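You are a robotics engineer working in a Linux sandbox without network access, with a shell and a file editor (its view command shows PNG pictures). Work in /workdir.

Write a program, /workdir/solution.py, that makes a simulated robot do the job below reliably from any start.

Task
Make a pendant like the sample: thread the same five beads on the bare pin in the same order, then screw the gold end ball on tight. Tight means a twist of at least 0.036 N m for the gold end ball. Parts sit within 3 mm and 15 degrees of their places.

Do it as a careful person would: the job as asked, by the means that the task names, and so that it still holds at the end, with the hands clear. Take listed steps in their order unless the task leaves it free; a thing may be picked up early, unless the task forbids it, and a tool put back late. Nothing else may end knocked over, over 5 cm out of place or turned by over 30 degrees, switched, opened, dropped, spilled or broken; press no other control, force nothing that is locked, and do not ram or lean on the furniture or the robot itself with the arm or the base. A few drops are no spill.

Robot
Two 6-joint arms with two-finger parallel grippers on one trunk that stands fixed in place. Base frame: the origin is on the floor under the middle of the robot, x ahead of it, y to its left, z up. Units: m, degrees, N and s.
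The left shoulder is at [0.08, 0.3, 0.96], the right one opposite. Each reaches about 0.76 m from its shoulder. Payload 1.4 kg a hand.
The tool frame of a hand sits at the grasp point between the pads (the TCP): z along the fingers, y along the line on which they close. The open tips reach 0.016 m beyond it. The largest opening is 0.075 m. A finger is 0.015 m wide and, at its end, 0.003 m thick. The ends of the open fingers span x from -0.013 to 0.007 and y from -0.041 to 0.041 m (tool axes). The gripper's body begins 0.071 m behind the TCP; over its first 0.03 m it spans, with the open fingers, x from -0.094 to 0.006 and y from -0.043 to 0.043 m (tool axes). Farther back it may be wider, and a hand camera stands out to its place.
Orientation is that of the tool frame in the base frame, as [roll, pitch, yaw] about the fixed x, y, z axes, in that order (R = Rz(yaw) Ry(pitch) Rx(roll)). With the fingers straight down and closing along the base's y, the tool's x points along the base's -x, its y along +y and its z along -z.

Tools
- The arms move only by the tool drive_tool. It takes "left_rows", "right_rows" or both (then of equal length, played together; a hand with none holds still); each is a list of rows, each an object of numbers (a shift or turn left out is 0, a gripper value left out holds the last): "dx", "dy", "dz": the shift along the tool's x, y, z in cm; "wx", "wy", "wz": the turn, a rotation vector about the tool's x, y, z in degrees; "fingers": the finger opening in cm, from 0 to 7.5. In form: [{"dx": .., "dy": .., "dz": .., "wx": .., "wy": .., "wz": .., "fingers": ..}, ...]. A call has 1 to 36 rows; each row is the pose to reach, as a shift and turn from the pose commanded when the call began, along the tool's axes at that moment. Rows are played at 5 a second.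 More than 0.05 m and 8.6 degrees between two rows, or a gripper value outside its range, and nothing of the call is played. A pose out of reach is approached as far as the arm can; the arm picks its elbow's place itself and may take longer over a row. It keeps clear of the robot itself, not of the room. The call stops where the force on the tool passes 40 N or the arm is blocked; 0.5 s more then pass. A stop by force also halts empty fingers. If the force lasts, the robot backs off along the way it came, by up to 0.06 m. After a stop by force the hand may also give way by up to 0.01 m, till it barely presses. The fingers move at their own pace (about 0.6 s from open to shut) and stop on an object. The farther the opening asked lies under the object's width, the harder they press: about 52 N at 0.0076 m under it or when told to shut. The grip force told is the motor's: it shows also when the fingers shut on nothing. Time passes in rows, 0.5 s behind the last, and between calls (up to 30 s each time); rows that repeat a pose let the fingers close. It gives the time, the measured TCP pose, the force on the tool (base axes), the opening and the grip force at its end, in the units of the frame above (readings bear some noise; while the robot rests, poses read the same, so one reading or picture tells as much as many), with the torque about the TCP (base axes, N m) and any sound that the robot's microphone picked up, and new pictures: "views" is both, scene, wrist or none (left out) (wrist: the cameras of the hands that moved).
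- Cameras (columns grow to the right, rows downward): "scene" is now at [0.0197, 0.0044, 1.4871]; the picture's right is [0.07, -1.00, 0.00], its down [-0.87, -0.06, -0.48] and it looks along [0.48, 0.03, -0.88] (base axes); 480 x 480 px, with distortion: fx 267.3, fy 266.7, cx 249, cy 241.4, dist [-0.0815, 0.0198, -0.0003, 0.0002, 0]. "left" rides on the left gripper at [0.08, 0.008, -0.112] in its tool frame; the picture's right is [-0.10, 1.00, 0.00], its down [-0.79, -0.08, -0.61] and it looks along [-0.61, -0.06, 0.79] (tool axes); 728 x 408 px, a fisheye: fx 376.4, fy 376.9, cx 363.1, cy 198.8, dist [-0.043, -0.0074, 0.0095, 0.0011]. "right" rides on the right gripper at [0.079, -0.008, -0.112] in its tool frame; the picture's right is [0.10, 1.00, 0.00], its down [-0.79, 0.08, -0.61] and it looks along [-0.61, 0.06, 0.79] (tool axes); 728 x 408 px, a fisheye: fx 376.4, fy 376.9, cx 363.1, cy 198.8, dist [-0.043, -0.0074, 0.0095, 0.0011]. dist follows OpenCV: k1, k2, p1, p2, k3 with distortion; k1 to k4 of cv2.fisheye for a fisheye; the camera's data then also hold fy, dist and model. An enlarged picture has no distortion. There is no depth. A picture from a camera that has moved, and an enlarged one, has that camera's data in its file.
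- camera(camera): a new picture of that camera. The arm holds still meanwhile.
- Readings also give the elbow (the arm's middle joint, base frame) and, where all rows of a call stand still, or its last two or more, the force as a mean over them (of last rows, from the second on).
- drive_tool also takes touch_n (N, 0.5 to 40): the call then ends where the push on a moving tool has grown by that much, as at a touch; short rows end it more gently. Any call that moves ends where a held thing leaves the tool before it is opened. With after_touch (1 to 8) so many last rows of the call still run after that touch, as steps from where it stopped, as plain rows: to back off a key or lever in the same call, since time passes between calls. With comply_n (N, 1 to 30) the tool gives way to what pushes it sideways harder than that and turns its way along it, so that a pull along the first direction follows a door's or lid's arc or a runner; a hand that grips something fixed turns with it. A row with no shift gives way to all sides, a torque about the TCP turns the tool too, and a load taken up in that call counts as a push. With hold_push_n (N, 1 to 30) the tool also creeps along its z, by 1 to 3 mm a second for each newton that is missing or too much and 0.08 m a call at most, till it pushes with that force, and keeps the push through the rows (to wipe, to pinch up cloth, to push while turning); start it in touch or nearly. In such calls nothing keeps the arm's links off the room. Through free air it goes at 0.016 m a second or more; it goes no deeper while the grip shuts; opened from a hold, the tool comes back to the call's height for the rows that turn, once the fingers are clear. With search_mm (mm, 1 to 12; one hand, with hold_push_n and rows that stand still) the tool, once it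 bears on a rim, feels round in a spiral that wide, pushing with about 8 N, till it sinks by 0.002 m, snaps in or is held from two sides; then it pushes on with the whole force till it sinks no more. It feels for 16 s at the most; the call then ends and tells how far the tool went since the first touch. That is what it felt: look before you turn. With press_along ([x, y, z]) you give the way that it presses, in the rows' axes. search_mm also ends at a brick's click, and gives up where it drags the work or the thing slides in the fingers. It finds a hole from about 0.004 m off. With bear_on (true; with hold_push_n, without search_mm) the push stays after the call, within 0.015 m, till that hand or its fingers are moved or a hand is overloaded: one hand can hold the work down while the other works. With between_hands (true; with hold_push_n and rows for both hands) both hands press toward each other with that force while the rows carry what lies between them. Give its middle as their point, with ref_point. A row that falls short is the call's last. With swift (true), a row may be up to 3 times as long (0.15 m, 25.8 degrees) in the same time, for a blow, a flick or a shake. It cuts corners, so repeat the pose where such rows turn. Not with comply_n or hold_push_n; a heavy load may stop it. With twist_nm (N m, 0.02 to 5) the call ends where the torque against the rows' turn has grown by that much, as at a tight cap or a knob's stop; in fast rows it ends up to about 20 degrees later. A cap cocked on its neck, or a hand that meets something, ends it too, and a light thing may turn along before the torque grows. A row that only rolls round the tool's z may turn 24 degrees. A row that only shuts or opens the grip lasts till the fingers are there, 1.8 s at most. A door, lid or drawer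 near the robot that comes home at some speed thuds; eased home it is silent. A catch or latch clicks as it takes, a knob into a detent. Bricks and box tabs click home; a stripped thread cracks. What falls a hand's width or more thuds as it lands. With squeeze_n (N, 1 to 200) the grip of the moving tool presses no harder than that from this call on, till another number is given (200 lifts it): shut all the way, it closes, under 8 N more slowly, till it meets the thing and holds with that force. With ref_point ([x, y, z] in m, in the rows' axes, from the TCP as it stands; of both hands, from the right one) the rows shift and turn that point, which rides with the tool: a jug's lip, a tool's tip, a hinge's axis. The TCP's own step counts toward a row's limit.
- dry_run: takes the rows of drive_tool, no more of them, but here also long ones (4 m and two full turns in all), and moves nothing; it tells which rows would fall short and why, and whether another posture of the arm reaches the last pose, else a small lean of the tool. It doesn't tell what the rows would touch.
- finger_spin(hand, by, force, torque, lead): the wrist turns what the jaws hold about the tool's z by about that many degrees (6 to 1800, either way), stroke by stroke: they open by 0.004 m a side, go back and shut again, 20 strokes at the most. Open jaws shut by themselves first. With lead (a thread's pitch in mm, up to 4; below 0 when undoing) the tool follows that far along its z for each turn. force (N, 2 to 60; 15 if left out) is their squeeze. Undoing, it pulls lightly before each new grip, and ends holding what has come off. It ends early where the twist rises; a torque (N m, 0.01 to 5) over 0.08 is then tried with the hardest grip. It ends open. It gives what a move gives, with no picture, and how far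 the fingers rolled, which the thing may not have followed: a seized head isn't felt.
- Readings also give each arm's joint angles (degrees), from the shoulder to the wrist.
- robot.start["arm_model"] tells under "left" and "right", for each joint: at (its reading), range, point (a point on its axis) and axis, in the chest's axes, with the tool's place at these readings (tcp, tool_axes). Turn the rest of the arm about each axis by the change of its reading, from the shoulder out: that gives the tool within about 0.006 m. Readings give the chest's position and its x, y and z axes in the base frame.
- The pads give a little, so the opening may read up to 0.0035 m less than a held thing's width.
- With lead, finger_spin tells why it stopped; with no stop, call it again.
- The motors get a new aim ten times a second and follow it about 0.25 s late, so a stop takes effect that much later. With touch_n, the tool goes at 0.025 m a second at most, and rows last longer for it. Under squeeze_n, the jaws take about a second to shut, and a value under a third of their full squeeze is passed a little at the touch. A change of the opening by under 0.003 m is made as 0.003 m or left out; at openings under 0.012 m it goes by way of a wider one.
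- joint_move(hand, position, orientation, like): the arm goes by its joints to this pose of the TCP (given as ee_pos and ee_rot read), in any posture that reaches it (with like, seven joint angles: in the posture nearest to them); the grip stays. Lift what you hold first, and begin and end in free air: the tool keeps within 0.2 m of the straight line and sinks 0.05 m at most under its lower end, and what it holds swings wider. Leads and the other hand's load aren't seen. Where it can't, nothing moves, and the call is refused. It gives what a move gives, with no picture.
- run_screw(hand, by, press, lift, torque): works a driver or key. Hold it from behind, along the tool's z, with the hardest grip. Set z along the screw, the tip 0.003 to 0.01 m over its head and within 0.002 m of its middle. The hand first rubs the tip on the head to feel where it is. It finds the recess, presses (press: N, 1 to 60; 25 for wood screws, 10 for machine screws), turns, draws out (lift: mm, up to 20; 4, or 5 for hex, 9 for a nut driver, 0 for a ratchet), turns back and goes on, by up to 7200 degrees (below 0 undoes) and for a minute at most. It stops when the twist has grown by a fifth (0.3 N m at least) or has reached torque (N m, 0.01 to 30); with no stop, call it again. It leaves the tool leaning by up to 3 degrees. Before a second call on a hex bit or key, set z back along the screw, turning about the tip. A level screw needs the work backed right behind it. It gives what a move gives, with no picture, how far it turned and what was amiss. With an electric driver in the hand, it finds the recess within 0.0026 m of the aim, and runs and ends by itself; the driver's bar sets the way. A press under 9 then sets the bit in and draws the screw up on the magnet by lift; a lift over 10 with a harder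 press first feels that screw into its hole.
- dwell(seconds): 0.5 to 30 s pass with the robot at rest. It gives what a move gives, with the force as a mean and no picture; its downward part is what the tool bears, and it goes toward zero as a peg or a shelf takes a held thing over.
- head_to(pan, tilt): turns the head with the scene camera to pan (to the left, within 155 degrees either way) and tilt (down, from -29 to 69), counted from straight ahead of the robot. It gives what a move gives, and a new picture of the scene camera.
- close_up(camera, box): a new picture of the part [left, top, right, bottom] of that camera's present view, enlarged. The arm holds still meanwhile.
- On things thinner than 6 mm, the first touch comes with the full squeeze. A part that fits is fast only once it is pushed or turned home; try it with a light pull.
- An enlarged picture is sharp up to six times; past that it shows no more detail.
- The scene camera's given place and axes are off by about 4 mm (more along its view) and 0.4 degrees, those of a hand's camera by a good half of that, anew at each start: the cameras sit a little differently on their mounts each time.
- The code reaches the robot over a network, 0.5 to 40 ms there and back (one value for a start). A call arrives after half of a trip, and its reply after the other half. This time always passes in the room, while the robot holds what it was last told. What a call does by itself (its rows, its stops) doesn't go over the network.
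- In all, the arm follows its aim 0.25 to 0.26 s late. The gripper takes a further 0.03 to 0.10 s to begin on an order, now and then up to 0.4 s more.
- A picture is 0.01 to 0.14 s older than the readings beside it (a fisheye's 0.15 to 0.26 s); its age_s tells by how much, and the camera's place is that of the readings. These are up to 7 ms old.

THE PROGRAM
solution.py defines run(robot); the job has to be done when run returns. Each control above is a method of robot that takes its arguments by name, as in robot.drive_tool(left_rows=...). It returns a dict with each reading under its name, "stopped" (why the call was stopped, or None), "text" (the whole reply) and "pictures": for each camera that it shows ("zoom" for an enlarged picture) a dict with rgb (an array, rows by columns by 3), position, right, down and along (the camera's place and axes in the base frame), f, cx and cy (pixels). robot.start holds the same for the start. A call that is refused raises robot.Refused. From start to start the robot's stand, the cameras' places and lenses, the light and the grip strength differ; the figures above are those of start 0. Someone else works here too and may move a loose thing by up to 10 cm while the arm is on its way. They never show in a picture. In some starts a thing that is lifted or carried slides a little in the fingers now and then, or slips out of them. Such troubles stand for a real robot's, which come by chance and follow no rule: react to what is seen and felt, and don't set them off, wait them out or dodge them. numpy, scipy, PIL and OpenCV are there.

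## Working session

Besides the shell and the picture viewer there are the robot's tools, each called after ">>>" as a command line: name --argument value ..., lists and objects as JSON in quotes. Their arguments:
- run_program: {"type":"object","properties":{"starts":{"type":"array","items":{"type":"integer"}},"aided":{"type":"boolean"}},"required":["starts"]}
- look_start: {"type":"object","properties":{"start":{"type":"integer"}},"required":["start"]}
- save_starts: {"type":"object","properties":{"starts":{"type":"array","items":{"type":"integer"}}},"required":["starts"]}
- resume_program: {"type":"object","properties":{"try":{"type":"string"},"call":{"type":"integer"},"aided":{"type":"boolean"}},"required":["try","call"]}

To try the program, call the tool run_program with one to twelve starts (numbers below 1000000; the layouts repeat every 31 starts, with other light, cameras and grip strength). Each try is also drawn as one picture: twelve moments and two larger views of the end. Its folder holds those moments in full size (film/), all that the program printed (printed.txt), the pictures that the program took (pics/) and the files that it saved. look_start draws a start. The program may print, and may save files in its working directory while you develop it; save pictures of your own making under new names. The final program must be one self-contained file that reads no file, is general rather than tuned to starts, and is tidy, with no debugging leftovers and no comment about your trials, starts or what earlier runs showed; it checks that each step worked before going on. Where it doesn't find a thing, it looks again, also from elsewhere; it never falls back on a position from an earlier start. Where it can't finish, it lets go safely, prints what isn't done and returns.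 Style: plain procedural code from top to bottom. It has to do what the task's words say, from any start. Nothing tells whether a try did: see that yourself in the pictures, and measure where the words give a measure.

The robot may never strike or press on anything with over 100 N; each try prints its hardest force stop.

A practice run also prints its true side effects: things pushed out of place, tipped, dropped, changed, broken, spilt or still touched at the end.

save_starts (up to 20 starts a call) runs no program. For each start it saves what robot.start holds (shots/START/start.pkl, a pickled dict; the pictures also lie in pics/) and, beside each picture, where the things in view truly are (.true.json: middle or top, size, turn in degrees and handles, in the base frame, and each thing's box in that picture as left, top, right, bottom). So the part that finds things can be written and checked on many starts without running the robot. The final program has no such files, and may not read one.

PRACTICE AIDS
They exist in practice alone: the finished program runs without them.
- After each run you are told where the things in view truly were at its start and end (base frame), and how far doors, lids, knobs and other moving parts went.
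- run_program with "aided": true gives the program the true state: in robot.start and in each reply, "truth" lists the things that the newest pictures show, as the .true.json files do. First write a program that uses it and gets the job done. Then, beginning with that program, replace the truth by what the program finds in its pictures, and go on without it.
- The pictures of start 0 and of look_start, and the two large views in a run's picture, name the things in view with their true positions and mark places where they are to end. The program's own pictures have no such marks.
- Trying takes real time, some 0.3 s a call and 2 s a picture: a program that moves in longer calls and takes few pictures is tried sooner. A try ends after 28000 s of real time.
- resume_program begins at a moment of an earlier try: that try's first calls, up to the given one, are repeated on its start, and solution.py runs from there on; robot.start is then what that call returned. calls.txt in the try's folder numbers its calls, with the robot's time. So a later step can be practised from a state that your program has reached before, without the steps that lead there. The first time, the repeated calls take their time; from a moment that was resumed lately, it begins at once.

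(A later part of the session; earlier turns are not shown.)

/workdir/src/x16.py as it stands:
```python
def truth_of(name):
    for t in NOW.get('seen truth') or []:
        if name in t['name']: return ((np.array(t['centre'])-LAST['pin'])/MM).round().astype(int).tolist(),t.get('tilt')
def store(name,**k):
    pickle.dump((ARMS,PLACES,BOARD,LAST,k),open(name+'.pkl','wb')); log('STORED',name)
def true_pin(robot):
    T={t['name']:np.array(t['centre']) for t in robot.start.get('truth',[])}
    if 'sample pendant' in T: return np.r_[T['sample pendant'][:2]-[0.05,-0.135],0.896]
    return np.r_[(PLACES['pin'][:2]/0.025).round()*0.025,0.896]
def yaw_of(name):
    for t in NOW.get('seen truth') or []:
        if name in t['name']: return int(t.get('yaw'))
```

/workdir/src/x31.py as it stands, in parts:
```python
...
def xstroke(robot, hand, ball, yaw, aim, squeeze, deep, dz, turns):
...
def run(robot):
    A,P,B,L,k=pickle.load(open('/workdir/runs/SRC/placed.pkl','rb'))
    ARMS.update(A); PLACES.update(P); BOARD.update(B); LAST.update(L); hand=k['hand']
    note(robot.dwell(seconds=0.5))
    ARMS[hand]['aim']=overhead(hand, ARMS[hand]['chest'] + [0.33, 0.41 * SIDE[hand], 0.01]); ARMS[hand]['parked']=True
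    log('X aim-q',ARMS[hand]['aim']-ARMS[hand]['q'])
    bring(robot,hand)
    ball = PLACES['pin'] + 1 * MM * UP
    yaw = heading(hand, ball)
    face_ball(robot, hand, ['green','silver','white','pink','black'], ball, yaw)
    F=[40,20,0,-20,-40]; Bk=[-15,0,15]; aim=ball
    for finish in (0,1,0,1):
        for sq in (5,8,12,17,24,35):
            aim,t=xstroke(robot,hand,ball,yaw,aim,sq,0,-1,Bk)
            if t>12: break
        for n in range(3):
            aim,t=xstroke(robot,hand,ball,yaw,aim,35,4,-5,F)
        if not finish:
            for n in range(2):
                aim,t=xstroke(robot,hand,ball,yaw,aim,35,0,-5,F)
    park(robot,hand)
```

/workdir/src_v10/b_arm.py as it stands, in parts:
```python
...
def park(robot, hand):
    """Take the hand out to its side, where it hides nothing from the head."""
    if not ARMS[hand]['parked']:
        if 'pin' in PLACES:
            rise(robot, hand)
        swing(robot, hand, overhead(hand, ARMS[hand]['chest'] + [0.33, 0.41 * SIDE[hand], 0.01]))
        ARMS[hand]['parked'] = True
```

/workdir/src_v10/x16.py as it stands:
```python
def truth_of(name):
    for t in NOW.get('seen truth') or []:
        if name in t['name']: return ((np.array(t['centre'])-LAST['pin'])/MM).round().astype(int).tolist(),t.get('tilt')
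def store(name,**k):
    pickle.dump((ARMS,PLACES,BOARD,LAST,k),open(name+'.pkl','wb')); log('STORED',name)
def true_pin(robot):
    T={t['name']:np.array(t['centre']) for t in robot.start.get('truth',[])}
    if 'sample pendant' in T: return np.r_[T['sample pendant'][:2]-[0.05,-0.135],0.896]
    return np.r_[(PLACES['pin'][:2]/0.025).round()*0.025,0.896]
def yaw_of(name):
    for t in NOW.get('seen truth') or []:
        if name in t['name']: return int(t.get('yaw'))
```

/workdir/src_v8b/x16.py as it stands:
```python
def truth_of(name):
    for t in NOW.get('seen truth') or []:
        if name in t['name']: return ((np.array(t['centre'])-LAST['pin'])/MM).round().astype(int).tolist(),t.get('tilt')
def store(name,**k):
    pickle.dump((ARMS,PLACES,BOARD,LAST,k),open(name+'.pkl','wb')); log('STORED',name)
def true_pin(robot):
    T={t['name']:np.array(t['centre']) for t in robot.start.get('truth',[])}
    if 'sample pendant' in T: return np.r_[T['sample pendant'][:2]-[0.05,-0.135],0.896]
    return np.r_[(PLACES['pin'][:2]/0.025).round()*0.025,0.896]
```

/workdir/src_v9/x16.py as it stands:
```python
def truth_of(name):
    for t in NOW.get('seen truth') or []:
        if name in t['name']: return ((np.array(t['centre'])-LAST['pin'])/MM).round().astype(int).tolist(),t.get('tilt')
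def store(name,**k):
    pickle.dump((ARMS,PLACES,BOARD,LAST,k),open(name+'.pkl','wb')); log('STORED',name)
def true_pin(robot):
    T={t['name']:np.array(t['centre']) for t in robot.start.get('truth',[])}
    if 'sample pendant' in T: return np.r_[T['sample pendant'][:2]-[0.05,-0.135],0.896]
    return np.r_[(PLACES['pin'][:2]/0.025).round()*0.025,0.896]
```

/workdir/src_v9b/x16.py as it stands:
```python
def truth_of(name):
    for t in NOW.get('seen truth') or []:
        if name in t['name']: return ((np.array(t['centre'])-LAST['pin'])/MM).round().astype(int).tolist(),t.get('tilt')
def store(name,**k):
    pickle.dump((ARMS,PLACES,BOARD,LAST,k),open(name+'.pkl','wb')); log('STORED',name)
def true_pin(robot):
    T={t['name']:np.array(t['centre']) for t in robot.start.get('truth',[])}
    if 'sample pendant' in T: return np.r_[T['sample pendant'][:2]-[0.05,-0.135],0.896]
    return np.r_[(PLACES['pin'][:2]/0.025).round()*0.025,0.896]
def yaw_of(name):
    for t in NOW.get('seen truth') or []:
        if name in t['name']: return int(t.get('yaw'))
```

```bash
cd /workdir; grep " X " runs/070_start3168/dbg.txt | cut -c8-200
```

```text
X aim-q [ 1.03 -0.93  1.52 -0.82 -0.2  -0.47]
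X BACK 5 5.9 deep 0 dz -1 -78 -78/-0.03/h-0.7 -75/-0.06/h-0.5 -70/-0.08/h-0.4 end -72 36 -72
X BACK 8 8.4 deep 0 dz -1 -72 -72/0.01/h-0.6 -67/-0.06/h-0.4 -67/-0.04/h-0.2 end -67 38 -70
X BACK 12 9.6 deep 0 dz -1 -67 -67/0.02/h0.1 -66/-0.05/h0.6 -66/-0.05/h0.5 end -67 38 -70
X BACK 17 14.1 deep 0 dz -1 -67 -67/0.01/h-0.0 -58/-0.05/h0.5 -52/-0.05/h0.2 end -54 37 -71
X fwd 35 30.1 deep 4 dz -5 -54 -54/0.00/h-3.7 -72/0.11/h-2.7 -81/0.15/h-2.6 -82/0.19/h-3.2 -82/0.19/h-5.3 end -80 27 -80
X fwd 35 29.9 deep 4 dz -5 -80 -80/-0.03/h-3.7 -82/0.21/h-2.9 -81/0.14/h-2.5 -82/0.27/h-3.4 -81/0.13/h-5.2 end -80 24 -84
X fwd 35 32.3 deep 4 dz -5 -80 -78/0.00/h-5.0 -82/0.21/h-4.5 -81/0.09/h-4.2 -82/0.22/h-4.5 -82/0.18/h-6.1 end -80 22 -85
X fwd 35 28.7 deep 0 dz -5 -80 -80/0.00/h0.2 -82/0.20/h1.4 -82/0.14/h1.5 -82/0.21/h0.5 -81/0.09/h-1.1 end -80 22 -85
X fwd 35 28.1 deep 0 dz -5 -80 -80/0.01/h-0.5 -81/0.11/h-0.2 -82/0.15/h-0.1 -82/0.20/h-1.0 -81/0.09/h-3.0 end -80 22 -85
X BACK 5 5.6 deep 0 dz -1 -80 -80/-0.02/h-0.0 -76/-0.04/h0.1 -64/-0.07/h0.3 end -65 26 -81
X fwd 35 30.3 deep 4 dz -5 -65 -65/-0.02/h-3.3 -82/0.17/h-2.2 -81/0.11/h-1.9 -81/0.05/h-2.6 -82/0.12/h-4.2 end -80 21 -86
X fwd 35 34.6 deep 4 dz -5 -80 -79/0.02/h-4.8 -82/0.21/h-4.2 -82/0.14/h-3.8 -82/0.21/h-4.5 -81/0.14/h-5.9 end -80 15 -92
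X fwd 35 30.0 deep 4 dz -5 -80 -80/0.02/h-4.5 -82/0.15/h-3.2 -82/0.13/h-2.8 -82/0.20/h-4.0 -82/0.14/h-5.6 end -80 14 -92
X BACK 5 6.6 deep 0 dz -1 -80 -80/0.01/h0.3 -76/-0.05/h0.9 -77/-0.07/h0.8 end -77 17 -89
X BACK 8 10.1 deep 0 dz -1 -77 -77/0.01/h-0.4 -71/-0.10/h0.1 -72/-0.07/h0.4 end -72 19 -88
X BACK 12 9.9 deep 0 dz -1 -72 -72/-0.05/h0.2 -71/-0.04/h0.7 -71/-0.10/h0.7 end -71 19 -88
X BACK 17 13.8 deep 0 dz -1 -71 -71/0.01/h-0.0 -70/-0.07/h0.6 -69/-0.09/h0.8 end -70 20 -87
X BACK 24 23.1 deep 0 dz -1 -70 -70/0.04/h-1.5 -56/-0.10/h-1.1 -41/-0.11/h-0.6 end -43 23 -84
X fwd 35 30.5 deep 4 dz -5 -43 -43/0.00/h-5.5 -62/0.07/h-4.4 -82/0.19/h-4.1 -83/0.23/h-5.0 -82/0.15/h-6.7 end -80 -17 -122
X fwd 35 29.5 deep 4 dz -5 -80 -80/0.02/h-4.8 -82/0.25/h-4.0 -82/0.22/h-3.8 -82/0.24/h-4.6 -82/0.10/h-6.3 end -80 -21 -125
X fwd 35 30.4 deep 4 dz -5 -80 -80/0.00/h-3.9 -82/0.14/h-2.7 -82/0.19/h-3.0 -82/0.20/h-3.5 -82/0.15/h-4.9 end -80 -23 -128
X fwd 35 28.1 deep 0 dz -5 -80 -80/-0.04/h-0.2 -82/0.18/h0.5 -81/0.09/h0.3 -82/0.21/h-0.1 -82/0.14/h-1.9 end -81 -23 -128
X fwd 35 28.4 deep 0 dz -5 -81 -80/0.00/h0.7 -82/0.20/h1.7 -82/0.19/h1.8 -82/0.20/h0.5 -82/0.12/h-0.7 end -81 -23 -128
X BACK 5 3.5 deep 0 dz -1 -81 -81/-0.03/h0.0 -76/-0.03/h-0.3 -75/-0.05/h0.1 end -76 -19 -124
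X BACK 8 10.2 deep 0 dz -1 -76 -76/0.02/h0.2 -74/-0.07/h0.8 -74/-0.08/h0.8 end -75 -18 -123
X BACK 12 10.1 deep 0 dz -1 -75 -75/-0.02/h-0.1 -71/-0.08/h0.4 -71/-0.06/h0.2 end -72 -18 -123
X BACK 17 14.2 deep 0 dz -1 -72 -72/0.01/h-0.6 -58/-0.08/h0.2 -44/-0.05/h0.1 end -45 -17 -121
X fwd 35 32.6 deep 4 dz -5 -45 -46/-0.01/h-5.2 -65/0.07/h-4.1 -82/0.19/h-4.1 -82/0.23/h-4.9 -82/0.17/h-6.6 end -80 -30 -134
X fwd 35 30.7 deep 4 dz -5 -80 -80/0.02/h-4.8 -82/0.16/h-4.1 -82/0.18/h-4.1 -83/0.23/h-4.7 -82/0.17/h-6.4 end -81 -35 -139
X fwd 35 31.0 deep 4 dz -5 -81 -79/0.02/h-4.5 -82/0.16/h-4.0 -82/0.16/h-3.5 -82/0.24/h-4.3 -82/0.11/h-6.0 end -81 -39 -143
```

```bash
cd /workdir && tail -2 runs/068_start3168/calls.txt && python3 - <<'EOF'
s=open('src/x31.py').read().replace('SRC','068_start3168').replace("['green','silver','white','pink','black']","[]")
s=s[:s.index("    for finish in")]+'''    for n in range(3):
        aim,t=xstroke(robot,hand,ball,yaw,aim,6,0,-3,F)
    for tight in (0,8,14,35,35):
        if tight:
            for n in range(2):
                aim,t=xstroke(robot,hand,ball,yaw,aim,tight,0,-3,[20,0,-20] if n else [30,10,-10,-30])
        for sq in (3,5,8,12,17,24,35):
            aim,t=xstroke(robot,hand,ball,yaw,aim,sq,0,-1,Bk)
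            if t>15: break
    park(robot,hand)
'''
open('src/x31b.py','w').write(s)
EOF
./mk.sh x16.py x31b.py
```

```text
527 716.9 s drive_tool
528 722.2 s drive_tool
```

>>> resume_program --try "068_start3168" --call 528 --aided true

```text
start 3168: the program ran to its end; ended at 1260 s after 525 calls; force stops 0; side effects: none; picture: runs/071_start3168/film.png
truly, at the start (base frame, m): green glass bead middle [0.405, 0.06, 0.824], turned -90.0 degrees; fluted silver bead middle [0.325, -0.16, 0.823], turned -90.0 degrees; white pearl bead middle [0.33, 0.105, 0.825], turned -90.0 degrees; pink glass bead middle [0.405, 0.105, 0.824], turned -90.0 degrees; black glass bead middle [0.33, 0.015, 0.823], turned -90.0 degrees; gold end ball middle [0.325, -0.205, 0.826], turned -90.0 degrees; sample pendant middle [0.425, -0.185, 0.861], turned -90.0 degrees; terminal enter key middle [0.551, -0.224, 0.827], slid to -0.0 (shut 0.0, open 0.002); terminal zero key middle [0.551, -0.2, 0.827], slid to -0.0 (shut 0.0, open 0.002); terminal nine key middle [0.572, -0.224, 0.827], slid to -0.0 (shut 0.0, open 0.002); terminal clear key middle [0.551, -0.176, 0.827], slid to -0.0 (shut 0.0, open 0.002); terminal eight key middle [0.572, -0.2, 0.827], slid to -0.0 (shut 0.0, open 0.002); red glass bead middle [0.325, -0.115, 0.823], turned -90.0 degrees; terminal six key middle [0.593, -0.224, 0.827], slid to -0.0 (shut 0.0, open 0.002); packing drawer middle [0.453, 0.2, 0.699], slid to 0.0 (shut 0.0, open 0.28); terminal seven key middle [0.572, -0.176, 0.827], slid to -0.0 (shut 0.0, open 0.002)
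truly, at the end (base frame, m): green glass bead middle [0.406, 0.06, 0.824], turned -90.0 degrees; white pearl bead middle [0.331, 0.106, 0.825], turned -90.0 degrees; pink glass bead middle [0.406, 0.105, 0.824], turned -90.0 degrees; black glass bead middle [0.331, 0.016, 0.823], turned -90.0 degrees; gold end ball middle [0.376, -0.049, 0.896], turned -38.0 degrees; sample pendant middle [0.426, -0.185, 0.861], turned -90.0 degrees; terminal enter key middle [0.551, -0.224, 0.827], slid to -0.0 (shut 0.0, open 0.002); terminal zero key middle [0.551, -0.2, 0.827], slid to -0.0 (shut 0.0, open 0.002); terminal nine key middle [0.572, -0.224, 0.827], slid to -0.0 (shut 0.0, open 0.002); terminal eight key middle [0.572, -0.2, 0.827], slid to -0.0 (shut 0.0, open 0.002); terminal clear key middle [0.551, -0.176, 0.827], slid to -0.0 (shut 0.0, open 0.002); terminal six key middle [0.593, -0.224, 0.827], slid to -0.0 (shut 0.0, open 0.002); packing drawer middle [0.453, 0.2, 0.699], slid to 0.0 (shut 0.0, open 0.28); terminal seven key middle [0.572, -0.176, 0.827], slid to -0.0 (shut 0.0, open 0.002); terminal five key middle [0.593, -0.2, 0.827], slid to -0.0 (shut 0.0, open 0.002); terminal three key middle [0.614, -0.224, 0.827], slid to -0.0 (shut 0.0, open 0.002)
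truly, parts that move: terminal enter key slides from 0 (shut) to 2 (open) mm: -0 at the start, -0 to -0 on the way, -0 at the end; terminal zero key slides from 0 (shut) to 2 (open) mm: -0 at the start, -0 to -0 on the way, -0 at the end; terminal nine key slides from 0 (shut) to 2 (open) mm: -0 at the start, -0 to -0 on the way, -0 at the end; terminal clear key slides from 0 (shut) to 2 (open) mm: -0 at the start, -0 to -0 on the way, -0 at the end; terminal eight key slides from 0 (shut) to 2 (open) mm: -0 at the start, -0 to -0 on the way, -0 at the end; terminal six key slides from 0 (shut) to 2 (open) mm: -0 at the start, -0 to -0 on the way, -0 at the end; packing drawer slides from 0 (shut) to 280 (open) mm: 0 at the start, 0 to 0 on the way, 0 at the end; terminal seven key slides from 0 (shut) to 2 (open) mm: -0 at the start, -0 to -0 on the way, -0 at the end
```

```bash
cd /workdir; grep " X " runs/071_start3168/dbg.txt | cut -c8-200 | sed 's/ None//g'
```

```text
X aim-q [ 1.26  0.19  0.08  0.2   1.02 -0.55]
X fwd 6 6.6 deep 0 dz -3 79 79/0.01/h-0.6 60/0.02/h0.3 41/0.05/h0.1 21/0.09/h-1.1 2/0.01/h-2.8 end 2 -90 -90
X fwd 6 6.4 deep 0 dz -3 2 2/0.01/h-0.5 -17/0.05/h0.0 -34/0.07/h-0.2 -53/0.06/h-1.3 -68/0.13/h-3.2 end -67 -90 -90
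X fwd 6 4.9 deep 0 dz -3 -67 -67/0.03/h-1.3 -67/0.04/h-1.1 -68/0.10/h-1.6 -70/0.04/h-2.8 -70/0.12/h-4.5 end -70 -90 -90
X BACK 3 2.0 deep 0 dz -1 -70 -70/0.04/h-1.6 -66/-0.04/h-1.3 -67/-0.03/h-1.6 end -68 -90 -90
X BACK 5 4.0 deep 0 dz -1 -68 -68/-0.05/h-1.0 -64/-0.07/h-0.4 -64/0.01/h-0.4 end -65 -90 -90
X BACK 8 10.4 deep 0 dz -1 -65 -65/0.01/h-1.0 -50/-0.07/h-0.5 -35/-0.04/h0.0 end -36 -90 -90
X fwd 8 11.3 deep 0 dz -3 -36 -36/0.02/h-1.7 -55/0.07/h-0.9 -74/0.06/h-1.3 -81/0.08/h-2.8 end -80 -90 -90
X fwd 8 10.3 deep 0 dz -3 -80 -80/0.07/h-1.2 -79/0.11/h-1.2 -81/0.09/h-1.7 end -80 -90 -90
X BACK 3 5.5 deep 0 dz -1 -80 -80/0.01/h-2.5 -76/-0.03/h-2.3 -77/-0.08/h-1.6 end -77 -90 -90
X BACK 5 6.2 deep 0 dz -1 -77 -77/-0.02/h-0.8 -76/-0.09/h-0.8 -76/-0.06/h-0.4 end -77 -90 -90
X BACK 8 9.4 deep 0 dz -1 -77 -77/-0.08/h-1.6 -76/-0.08/h-1.2 -71/-0.03/h-1.2 end -71 -90 -90
X BACK 12 9.7 deep 0 dz -1 -71 -71/0.03/h-2.9 -71/-0.04/h-2.5 -65/-0.04/h-2.4 end -65 -90 -90
X BACK 17 14.2 deep 0 dz -1 -65 -65/0.02/h-1.6 -51/-0.06/h-1.2 -36/-0.03/h-1.0 end -37 -90 -90
X fwd 14 11.0 deep 0 dz -3 -37 -37/0.01/h-0.5 -57/0.06/h0.2 -75/0.08/h-0.2 -81/0.10/h-1.6 end -80 -90 -90
X fwd 14 11.0 deep 0 dz -3 -80 -80/-0.01/h-0.2 -79/0.09/h-0.6 -81/0.08/h-1.6 end -80 -90 -90
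X BACK 3 5.8 deep 0 dz -1 -80 -80/0.00/h-1.1 -76/-0.05/h-1.0 -76/-0.03/h-0.7 end -77 -90 -90
X BACK 5 5.8 deep 0 dz -1 -77 -77/0.02/h-2.4 -76/-0.08/h-2.2 -76/-0.03/h-2.1 end -77 -90 -90
X BACK 8 9.6 deep 0 dz -1 -77 -77/0.02/h-1.4 -76/-0.11/h-0.9 -66/-0.06/h-0.7 end -67 -90 -90
X BACK 12 11.1 deep 0 dz -1 -67 -67/-0.04/h-0.7 -53/-0.03/h0.0 -38/-0.06/h0.5 end -38 -90 -90
X fwd 35 31.7 deep 0 dz -3 -38 -39/0.03/h-0.1 -58/0.09/h0.2 -78/0.10/h-0.3 -82/0.23/h-1.4 end -80 -90 -90
X fwd 35 33.9 deep 0 dz -3 -80 -80/0.00/h0.2 -82/0.21/h0.0 -83/0.27/h-0.7 end -80 -90 -90
X BACK 3 4.1 deep 0 dz -1 -80 -80/0.00/h-2.1 -76/-0.09/h-1.8 -77/-0.02/h-1.6 end -78 -90 -90
X BACK 5 8.0 deep 0 dz -1 -78 -78/-0.03/h-1.2 -76/-0.06/h-0.9 -73/-0.07/h-1.0 end -73 -90 -90
X BACK 8 9.6 deep 0 dz -1 -73 -73/-0.01/h-1.8 -73/-0.05/h-1.2 -66/-0.09/h-1.1 end -66 -90 -90
X BACK 12 11.4 deep 0 dz -1 -66 -66/-0.01/h-1.7 -52/-0.08/h-0.8 -37/-0.05/h-0.4 end -38 -90 -90
X fwd 35 32.4 deep 0 dz -3 -38 -38/-0.01/h-1.4 -58/0.07/h-1.1 -77/0.07/h-1.2 -82/0.25/h-2.7 end -80 -90 -90
X fwd 35 30.0 deep 0 dz -3 -80 -80/0.01/h0.3 -82/0.20/h0.5 -82/0.25/h-0.4 end -80 -90 -90
X BACK 3 4.8 deep 0 dz -1 -80 -80/0.02/h-0.9 -76/-0.05/h-0.6 -77/-0.07/h-0.2 end -78 -90 -90
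X BACK 5 6.0 deep 0 dz -1 -78 -78/0.00/h-0.8 -76/0.01/h-0.5 -76/-0.04/h-0.4 end -77 -90 -90
X BACK 8 9.0 deep 0 dz -1 -77 -77/0.00/h-0.9 -76/-0.08/h-0.4 -66/-0.07/h-0.4 end -67 -90 -90
X BACK 12 11.2 deep 0 dz -1 -67 -67/0.03/h-2.7 -53/-0.06/h-2.2 -38/-0.04/h-2.1 end -38 -90 -90
```

```bash
cd /workdir && python3 - <<'EOF'
s=open('src/x31.py').read().replace('SRC','066_start217013')
s=s[:s.index("    for finish in")]+'''    for deep in (4,6,4):
        for sq in (3,5,6,8,12,17,24,35):
            aim,t=xstroke(robot,hand,ball,yaw,aim,sq,0,-1,Bk)
            if t>15: break
        aim,t=xstroke(robot,hand,ball,yaw,aim,35,4,-1,Bk)
        if deep==4:
            for sq in (6,6,12):
                aim,t=xstroke(robot,hand,ball,yaw,aim,sq,2,-1,[30,10,-10,-30])
        for n in range(3):
            aim,t=xstroke(robot,hand,ball,yaw,aim,35,deep,-5 if deep==4 else 0,F)
    park(robot,hand)
'''
open('src/x31c.py','w').write(s)
EOF
./mk.sh x16.py x31c.py
```

```text
(no output)
```

>>> resume_program --try "066_start217013" --call 546 --aided true

```text
start 217013: the program ran to its end; ended at 1491 s after 674 calls; force stops 0; side effects: none; picture: runs/072_start217013/film.png
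truly, at the start (base frame, m): green glass bead middle [0.505, 0.01, 0.824], turned -90.0 degrees; fluted silver bead middle [0.425, -0.21, 0.823], turned -90.0 degrees; white pearl bead middle [0.43, 0.055, 0.825], turned -90.0 degrees; pink glass bead middle [0.505, 0.055, 0.824], turned -90.0 degrees; black glass bead middle [0.43, -0.035, 0.823], turned -90.0 degrees; gold end ball middle [0.425, -0.255, 0.826], turned -90.0 degrees; sample pendant middle [0.525, -0.235, 0.861], turned -90.0 degrees; red glass bead middle [0.425, -0.165, 0.823], turned -90.0 degrees; bare pendant pin middle [0.475, -0.1, 0.857], turned -90.0 degrees; bead board middle [0.475, -0.1, 0.816], turned -90.0 degrees; terminal enter key middle [0.651, -0.274, 0.827], slid to -0.0 (shut 0.0, open 0.002); terminal zero key middle [0.651, -0.25, 0.827], slid to -0.0 (shut 0.0, open 0.002); terminal clear key middle [0.651, -0.226, 0.827], slid to -0.0 (shut 0.0, open 0.002); terminal nine key middle [0.672, -0.274, 0.827], slid to -0.0 (shut 0.0, open 0.002); terminal eight key middle [0.672, -0.25, 0.827], slid to -0.0 (shut 0.0, open 0.002); packing drawer middle [0.553, 0.15, 0.699], slid to 0.0 (shut 0.0, open 0.28)
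truly, at the end (base frame, m): green glass bead middle [0.476, -0.099, 0.841], turned -108.0 degrees; fluted silver bead middle [0.476, -0.099, 0.851], turned -85.0 degrees; white pearl bead middle [0.476, -0.099, 0.862], turned -158.0 degrees; pink glass bead middle [0.476, -0.099, 0.874], turned -179.0 degrees; black glass bead middle [0.476, -0.1, 0.884], turned -26.0 degrees; gold end ball middle [0.476, -0.1, 0.895], turned 5.0 degrees; sample pendant middle [0.526, -0.235, 0.861], turned -90.0 degrees; red glass bead middle [0.426, -0.164, 0.823], turned -90.0 degrees; bare pendant pin middle [0.476, -0.1, 0.857], turned -92.0 degrees; bead board middle [0.476, -0.1, 0.816], turned -90.0 degrees; terminal enter key middle [0.651, -0.274, 0.827], slid to -0.0 (shut 0.0, open 0.002); terminal zero key middle [0.651, -0.25, 0.827], slid to -0.0 (shut 0.0, open 0.002); terminal nine key middle [0.672, -0.274, 0.827], slid to -0.0 (shut 0.0, open 0.002); terminal clear key middle [0.651, -0.226, 0.827], slid to -0.0 (shut 0.0, open 0.002); terminal eight key middle [0.672, -0.25, 0.827], slid to -0.0 (shut 0.0, open 0.002); terminal six key middle [0.693, -0.274, 0.827], slid to -0.0 (shut 0.0, open 0.002)
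truly, parts that move: terminal enter key slides from 0 (shut) to 2 (open) mm: -0 at the start, -0 to -0 on the way, -0 at the end; terminal zero key slides from 0 (shut) to 2 (open) mm: -0 at the start, -0 to -0 on the way, -0 at the end; terminal clear key slides from 0 (shut) to 2 (open) mm: -0 at the start, -0 to -0 on the way, -0 at the end; terminal nine key slides from 0 (shut) to 2 (open) mm: -0 at the start, -0 to -0 on the way, -0 at the end; terminal eight key slides from 0 (shut) to 2 (open) mm: -0 at the start, -0 to -0 on the way, -0 at the end; packing drawer slides from 0 (shut) to 280 (open) mm: 0 at the start, 0 to 0 on the way, 0 at the end; terminal seven key slides from 0 (shut) to 2 (open) mm: -0 at the start, -0 to -0 on the way, -0 at the end; pink ring box lid turns from 0 (shut) to 100 (open) degrees: -0 at the start, -0 to -0 on the way, -0 at the end
```

```bash
cd /workdir && cp final_v10.py solution.py && python3 -m py_compile solution.py && wc -l solution.py && grep " X " runs/072_start217013/dbg.txt | cut -c8-200 | head -80
```

```text
1220 solution.py
X aim-q [ 0.04 -0.01 -0.55  0.86 -0.16 -0.21]
X BACK 3 4.0 deep 0 dz -1 5 5/-0.01/h-1.5 9/-0.08/h-2.0 7/-0.10/h-1.8 end 7 23 -132
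X BACK 5 6.7 deep 0 dz -1 7 7/-0.02/h-0.3 9/-0.03/h-0.4 8/-0.07/h-0.3 end 7 23 -132
X BACK 6 5.9 deep 0 dz -1 7 7/0.04/h0.9 8/-0.04/h0.7 8/-0.06/h0.7 end 7 23 -131
X BACK 8 10.1 deep 0 dz -1 7 7/-0.01/h-0.8 9/-0.01/h-1.1 9/-0.09/h-0.7 end 8 24 -131
X BACK 12 9.7 deep 0 dz -1 8 8/0.02/h-0.7 9/-0.07/h-0.6 9/-0.11/h-0.7 end 8 24 -131
X BACK 17 14.7 deep 0 dz -1 8 8/0.00/h-0.1 9/-0.08/h-0.2 10/-0.14/h0.1 end 9 24 -130
X BACK 24 22.4 deep 0 dz -1 9 9/-0.02/h-0.4 10/-0.18/h-0.8 11/-0.17/h-0.6 end 10 25 -130
X BACK 35 28.6 deep 0 dz -1 10 10/0.02/h0.5 11/-0.13/h0.2 12/-0.20/h0.4 end 11 25 -130
X BACK 35 32.4 deep 4 dz -1 11 11/-0.01/h-5.2 25/-0.05/h-5.6 40/-0.03/h-5.5 end 40 28 -126
X fwd 6 7.0 deep 2 dz -1 40 39/0.02/h-0.8 38/0.00/h-1.2 37/0.06/h-1.4 36/0.12/h-1.6 end 36 25 -130
X fwd 6 4.9 deep 2 dz -1 36 37/0.02/h-3.2 32/0.04/h-3.8 30/0.06/h-4.3 27/0.09/h-3.5 end 28 24 -131
X fwd 12 8.5 deep 2 dz -1 28 28/0.02/h-3.1 21/0.04/h-3.3 12/0.04/h-3.5 11/0.06/h-3.3 end 12 22 -132
X fwd 35 28.8 deep 4 dz -5 12 12/0.01/h-4.9 3/0.15/h-5.4 3/0.15/h-5.2 3/0.19/h-4.7 3/0.14/h-4.2 end 5 15 -140
X fwd 35 30.6 deep 4 dz -5 5 5/0.00/h-4.1 3/0.14/h-4.5 3/0.13/h-4.6 3/0.20/h-4.5 3/0.16/h-4.0 end 5 14 -141
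X fwd 35 28.2 deep 4 dz -5 5 5/0.03/h-4.6 3/0.19/h-4.7 3/0.14/h-4.8 3/0.16/h-4.5 3/0.17/h-3.9 end 5 11 -144
X BACK 3 3.4 deep 0 dz -1 5 5/-0.01/h-0.5 8/-0.02/h-0.8 8/-0.05/h-0.8 end 7 13 -141
X BACK 5 5.9 deep 0 dz -1 7 7/0.01/h-0.3 9/-0.01/h-0.3 8/-0.08/h-0.6 end 7 14 -141
X BACK 6 5.9 deep 0 dz -1 7 7/-0.03/h-0.1 8/-0.05/h-0.4 9/-0.05/h-0.7 end 8 14 -140
X BACK 8 6.9 deep 0 dz -1 8 8/0.03/h-0.9 8/-0.08/h-1.0 8/-0.06/h-0.9 end 8 14 -141
X BACK 12 9.6 deep 0 dz -1 8 8/0.00/h-1.5 9/-0.04/h-1.4 8/-0.07/h-1.2 end 8 14 -141
X BACK 17 14.9 deep 0 dz -1 8 8/0.01/h-0.2 9/-0.08/h-0.7 10/-0.13/h-0.8 end 9 15 -140
X BACK 24 23.5 deep 0 dz -1 9 9/-0.02/h-0.4 10/-0.08/h-0.5 11/-0.19/h-0.7 end 10 15 -139
X BACK 35 29.2 deep 0 dz -1 10 10/0.00/h-0.7 11/-0.16/h-1.2 13/-0.20/h-0.9 end 11 16 -139
X BACK 35 32.9 deep 4 dz -1 11 11/0.02/h-5.2 25/-0.05/h-5.4 40/-0.10/h-5.3 end 38 20 -135
X fwd 35 29.9 deep 6 dz 0 38 39/-0.03/h-5.7 19/0.05/h-5.7 3/0.14/h-5.8 3/0.17/h-5.9 3/0.15/h-5.1 end 5 6 -149
X fwd 35 28.4 deep 6 dz 0 5 5/-0.02/h-6.6 3/0.13/h-6.6 3/0.14/h-7.1 3/0.14/h-7.0 3/0.18/h-6.2 end 5 -2 -156
X fwd 35 28.3 deep 6 dz 0 5 5/0.00/h-5.3 3/0.12/h-5.5 3/0.19/h-6.0 3/0.21/h-5.9 3/0.17/h-5.6 end 5 -10 -164
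X BACK 3 3.4 deep 0 dz -1 5 5/0.02/h-0.9 8/0.03/h-1.6 8/-0.06/h-1.3 end 7 -8 -162
X BACK 5 5.6 deep 0 dz -1 7 7/0.03/h0.9 8/-0.04/h0.9 8/-0.07/h0.5 end 7 -8 -162
X BACK 6 5.1 deep 0 dz -1 7 7/0.00/h-1.8 9/-0.07/h-2.2 9/-0.06/h-2.3 end 9 -7 -161
X BACK 8 6.8 deep 0 dz -1 9 9/0.00/h-0.0 11/-0.05/h-0.3 10/-0.05/h-0.2 end 10 -6 -160
X BACK 12 13.8 deep 0 dz -1 10 10/0.02/h-0.9 11/-0.05/h-1.2 11/-0.13/h-0.9 end 10 -6 -160
X BACK 17 14.1 deep 0 dz -1 10 10/0.00/h0.3 11/-0.10/h0.3 11/-0.10/h0.1 end 10 -6 -160
X BACK 24 21.8 deep 0 dz -1 10 10/-0.02/h0.4 12/-0.04/h0.4 12/-0.15/h0.3 end 11 -6 -160
X BACK 35 28.0 deep 0 dz -1 11 11/0.01/h-1.6 13/-0.13/h-1.4 22/-0.17/h-1.2 end 21 -5 -159
X BACK 35 31.8 deep 4 dz -1 21 21/-0.04/h-4.6 35/-0.09/h-4.9 50/-0.07/h-5.2 end 50 -1 -155
X fwd 6 5.8 deep 2 dz -1 50 49/0.00/h-2.7 46/0.07/h-3.2 40/0.09/h-3.2 36/0.07/h-3.1 end 36 -7 -161
X fwd 6 6.4 deep 2 dz -1 36 36/0.00/h-3.4 34/0.02/h-3.6 32/0.01/h-3.9 27/0.07/h-3.4 end 28 -9 -163
X fwd 12 13.9 deep 2 dz -1 28 28/-0.01/h-2.9 15/0.04/h-3.6 4/0.14/h-3.8 4/0.09/h-3.4 end 5 -13 -167
X fwd 35 30.0 deep 4 dz -5 5 5/0.03/h-4.4 3/0.17/h-4.9 3/0.15/h-4.9 3/0.16/h-4.3 3/0.17/h-3.9 end 5 -15 -169
X fwd 35 30.1 deep 4 dz -5 5 5/-0.03/h-4.2 3/0.19/h-4.9 3/0.18/h-5.0 3/0.21/h-4.1 3/0.21/h-4.1 end 5 -17 -171
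X fwd 35 29.0 deep 4 dz -5 5 5/0.03/h-5.5 3/0.14/h-6.0 3/0.16/h-6.0 3/0.22/h-5.7 3/0.17/h-5.5 end 5 -26 -179
```

```bash
cd /workdir && ls runs | tail -30 && cat src/x31*.py | head -120
```

```text
064_start3101
064_start3138
064_start3168
064_start3195
064_start714256
065_start124012
066_start217013
066_start3101
066_start3138
066_start3168
066_start3195
066_start714256
067_start124012
068_start217013
068_start3168
069_start189108
069_start230145
069_start280562
069_start333343
069_start434004
069_start505553
069_start555557
069_start651007
069_start737431
069_start808099
069_start909108
069_start945526
070_start3168
071_start3168
072_start217013
def ft(name):
    for t in NOW.get('seen truth') or []:
        if name in t['name']: return int(t['yaw'])
def peek(robot,hand):
    k=dict(NOW); look(robot,hand,PLACES['pin']); s=NOW['seen truth']; r=ft('gold'),ft('black'),ft('pink'); NOW.update(k); NOW['seen truth']=s; return r
def xstroke(robot, hand, ball, yaw, aim, squeeze, deep, dz, turns):
    tool = attitude(yaw + turns[0])
    travel(robot, hand, [(aim-deep*MM*UP, tool)], 0.026)
    for k in range(12):
        settle(robot, hand, path_through(hand, [(aim-deep*MM*UP, tool)])[0])
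        miss = sight_ball(robot, hand, ball, 6 * MM)[1] - deep*MM*UP - true_pose(hand, GRASP)[0]
        aim = aim + 0.5 * miss
        if np.linalg.norm(miss[:2]) < (1.2 + 0.1 * k) * MM and abs(miss[2]) < (1.0 + 0.1 * k) * MM:
            break
    y0=peek(robot,hand)[0]
    set_fingers(robot, hand, 0, squeeze_n=squeeze)
    if squeeze<8: set_fingers(robot, hand, 0)
    out=[]; ys=[]
    for turn in turns:
        poses = line(aimed_pose(hand), (aim + (dz-deep) * MM * UP, attitude(yaw + turn)), 2 * MM)
        play(robot, hand, path_through(hand, poses + poses[-1:]))
        ys.append(peek(robot,hand)[0])
        out.append(f"{ys[-1]}/{NOW[hand + '_moment'][2]:.2f}/h{(true_pose(hand)[0]-ball)[2]/MM:.1f}")
    ff=NOW[hand+'_finger_force']
    set_fingers(robot, hand, 0.026)
    p=peek(robot,hand)
    log('X','fwd' if turns[0]>turns[-1] else 'BACK',squeeze,ff,'deep',deep,'dz',dz,y0,*out,'end',*p)
    return aim,abs((p[0]-y0+180)%360-180)
def run(robot):
    A,P,B,L,k=pickle.load(open('/workdir/runs/SRC/placed.pkl','rb'))
    ARMS.update(A); PLACES.update(P); BOARD.update(B); LAST.update(L); hand=k['hand']
    note(robot.dwell(seconds=0.5))
    ARMS[hand]['aim']=overhead(hand, ARMS[hand]['chest'] + [0.33, 0.41 * SIDE[hand], 0.01]); ARMS[hand]['parked']=True
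    log('X aim-q',ARMS[hand]['aim']-ARMS[hand]['q'])
    bring(robot,hand)
    ball = PLACES['pin'] + 1 * MM * UP
    yaw = heading(hand, ball)
    face_ball(robot, hand, ['green','silver','white','pink','black'], ball, yaw)
    F=[40,20,0,-20,-40]; Bk=[-15,0,15]; aim=ball
    for finish in (0,1,0,1):
        for sq in (5,8,12,17,24,35):
            aim,t=xstroke(robot,hand,ball,yaw,aim,sq,0,-1,Bk)
            if t>12: break
        for n in range(3):
            aim,t=xstroke(robot,hand,ball,yaw,aim,35,4,-5,F)
        if not finish:
            for n in range(2):
                aim,t=xstroke(robot,hand,ball,yaw,aim,35,0,-5,F)
    park(robot,hand)
def ft(name):
    for t in NOW.get('seen truth') or []:
        if name in t['name']: return int(t['yaw'])
def peek(robot,hand):
    k=dict(NOW); look(robot,hand,PLACES['pin']); s=NOW['seen truth']; r=ft('gold'),ft('black'),ft('pink'); NOW.update(k); NOW['seen truth']=s; return r
def xstroke(robot, hand, ball, yaw, aim, squeeze, deep, dz, turns):
    tool = attitude(yaw + turns[0])
    travel(robot, hand, [(aim-deep*MM*UP, tool)], 0.026)
    for k in range(12):
        settle(robot, hand, path_through(hand, [(aim-deep*MM*UP, tool)])[0])
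        miss = sight_ball(robot, hand, ball, 6 * MM)[1] - deep*MM*UP - true_pose(hand, GRASP)[0]
        aim = aim + 0.5 * miss
        if np.linalg.norm(miss[:2]) < (1.2 + 0.1 * k) * MM and abs(miss[2]) < (1.0 + 0.1 * k) * MM:
            break
    y0=peek(robot,hand)[0]
    set_fingers(robot, hand, 0, squeeze_n=squeeze)
    if squeeze<8: set_fingers(robot, hand, 0)
    out=[]; ys=[]
    for turn in turns:
        poses = line(aimed_pose(hand), (aim + (dz-deep) * MM * UP, attitude(yaw + turn)), 2 * MM)
        play(robot, hand, path_through(hand, poses + poses[-1:]))
        ys.append(peek(robot,hand)[0])
        out.append(f"{ys[-1]}/{NOW[hand + '_moment'][2]:.2f}/h{(true_pose(hand)[0]-ball)[2]/MM:.1f}")
    ff=NOW[hand+'_finger_force']
    set_fingers(robot, hand, 0.026)
    p=peek(robot,hand)
    log('X','fwd' if turns[0]>turns[-1] else 'BACK',squeeze,ff,'deep',deep,'dz',dz,y0,*out,'end',*p)
    return aim,abs((p[0]-y0+180)%360-180)
def run(robot):
    A,P,B,L,k=pickle.load(open('/workdir/runs/066_start3168/placed.pkl','rb'))
    ARMS.update(A); PLACES.update(P); BOARD.update(B); LAST.update(L); hand=k['hand']
    note(robot.dwell(seconds=0.5))
    ARMS[hand]['aim']=overhead(hand, ARMS[hand]['chest'] + [0.33, 0.41 * SIDE[hand], 0.01]); ARMS[hand]['parked']=True
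    log('X aim-q',ARMS[hand]['aim']-ARMS[hand]['q'])
    bring(robot,hand)
    ball = PLACES['pin'] + 1 * MM * UP
    yaw = heading(hand, ball)
    face_ball(robot, hand, ['green','silver','white','pink','black'], ball, yaw)
    F=[40,20,0,-20,-40]; Bk=[-15,0,15]; aim=ball
    for finish in (0,1,0,1):
        for sq in (5,8,12,17,24,35):
            aim,t=xstroke(robot,hand,ball,yaw,aim,sq,0,-1,Bk)
            if t>12: break
        for n in range(3):
            aim,t=xstroke(robot,hand,ball,yaw,aim,35,4,-5,F)
        if not finish:
            for n in range(2):
                aim,t=xstroke(robot,hand,ball,yaw,aim,35,0,-5,F)
    park(robot,hand)
def ft(name):
    for t in NOW.get('seen truth') or []:
        if name in t['name']: return int(t['yaw'])
def peek(robot,hand):
    k=dict(NOW); look(robot,hand,PLACES['pin']); s=NOW['seen truth']; r=ft('gold'),ft('black'),ft('pink'); NOW.update(k); NOW['seen truth']=s; return r
def xstroke(robot, hand, ball, yaw, aim, squeeze, deep, dz, turns):
    tool = attitude(yaw + turns[0])
    travel(robot, hand, [(aim-deep*MM*UP, tool)], 0.026)
    for k in range(12):
        settle(robot, hand, path_through(hand, [(aim-deep*MM*UP, tool)])[0])
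        miss = sight_ball(robot, hand, ball, 6 * MM)[1] - deep*MM*UP - true_pose(hand, GRASP)[0]
        aim = aim + 0.5 * miss
        if np.linalg.norm(miss[:2]) < (1.2 + 0.1 * k) * MM and abs(miss[2]) < (1.0 + 0.1 * k) * MM:
            break
    y0=peek(robot,hand)[0]
    set_fingers(robot, hand, 0, squeeze_n=squeeze)
    if squeeze<8: set_fingers(robot, hand, 0)
    out=[]; ys=[]
    for turn in turns:
        poses = line(aimed_pose(hand), (aim + (dz-deep) * MM * UP, attitude(yaw + turn)), 2 * MM)
        play(robot, hand, path_through(hand, poses + poses[-1:]))
        ys.append(peek(robot,hand)[0])
```

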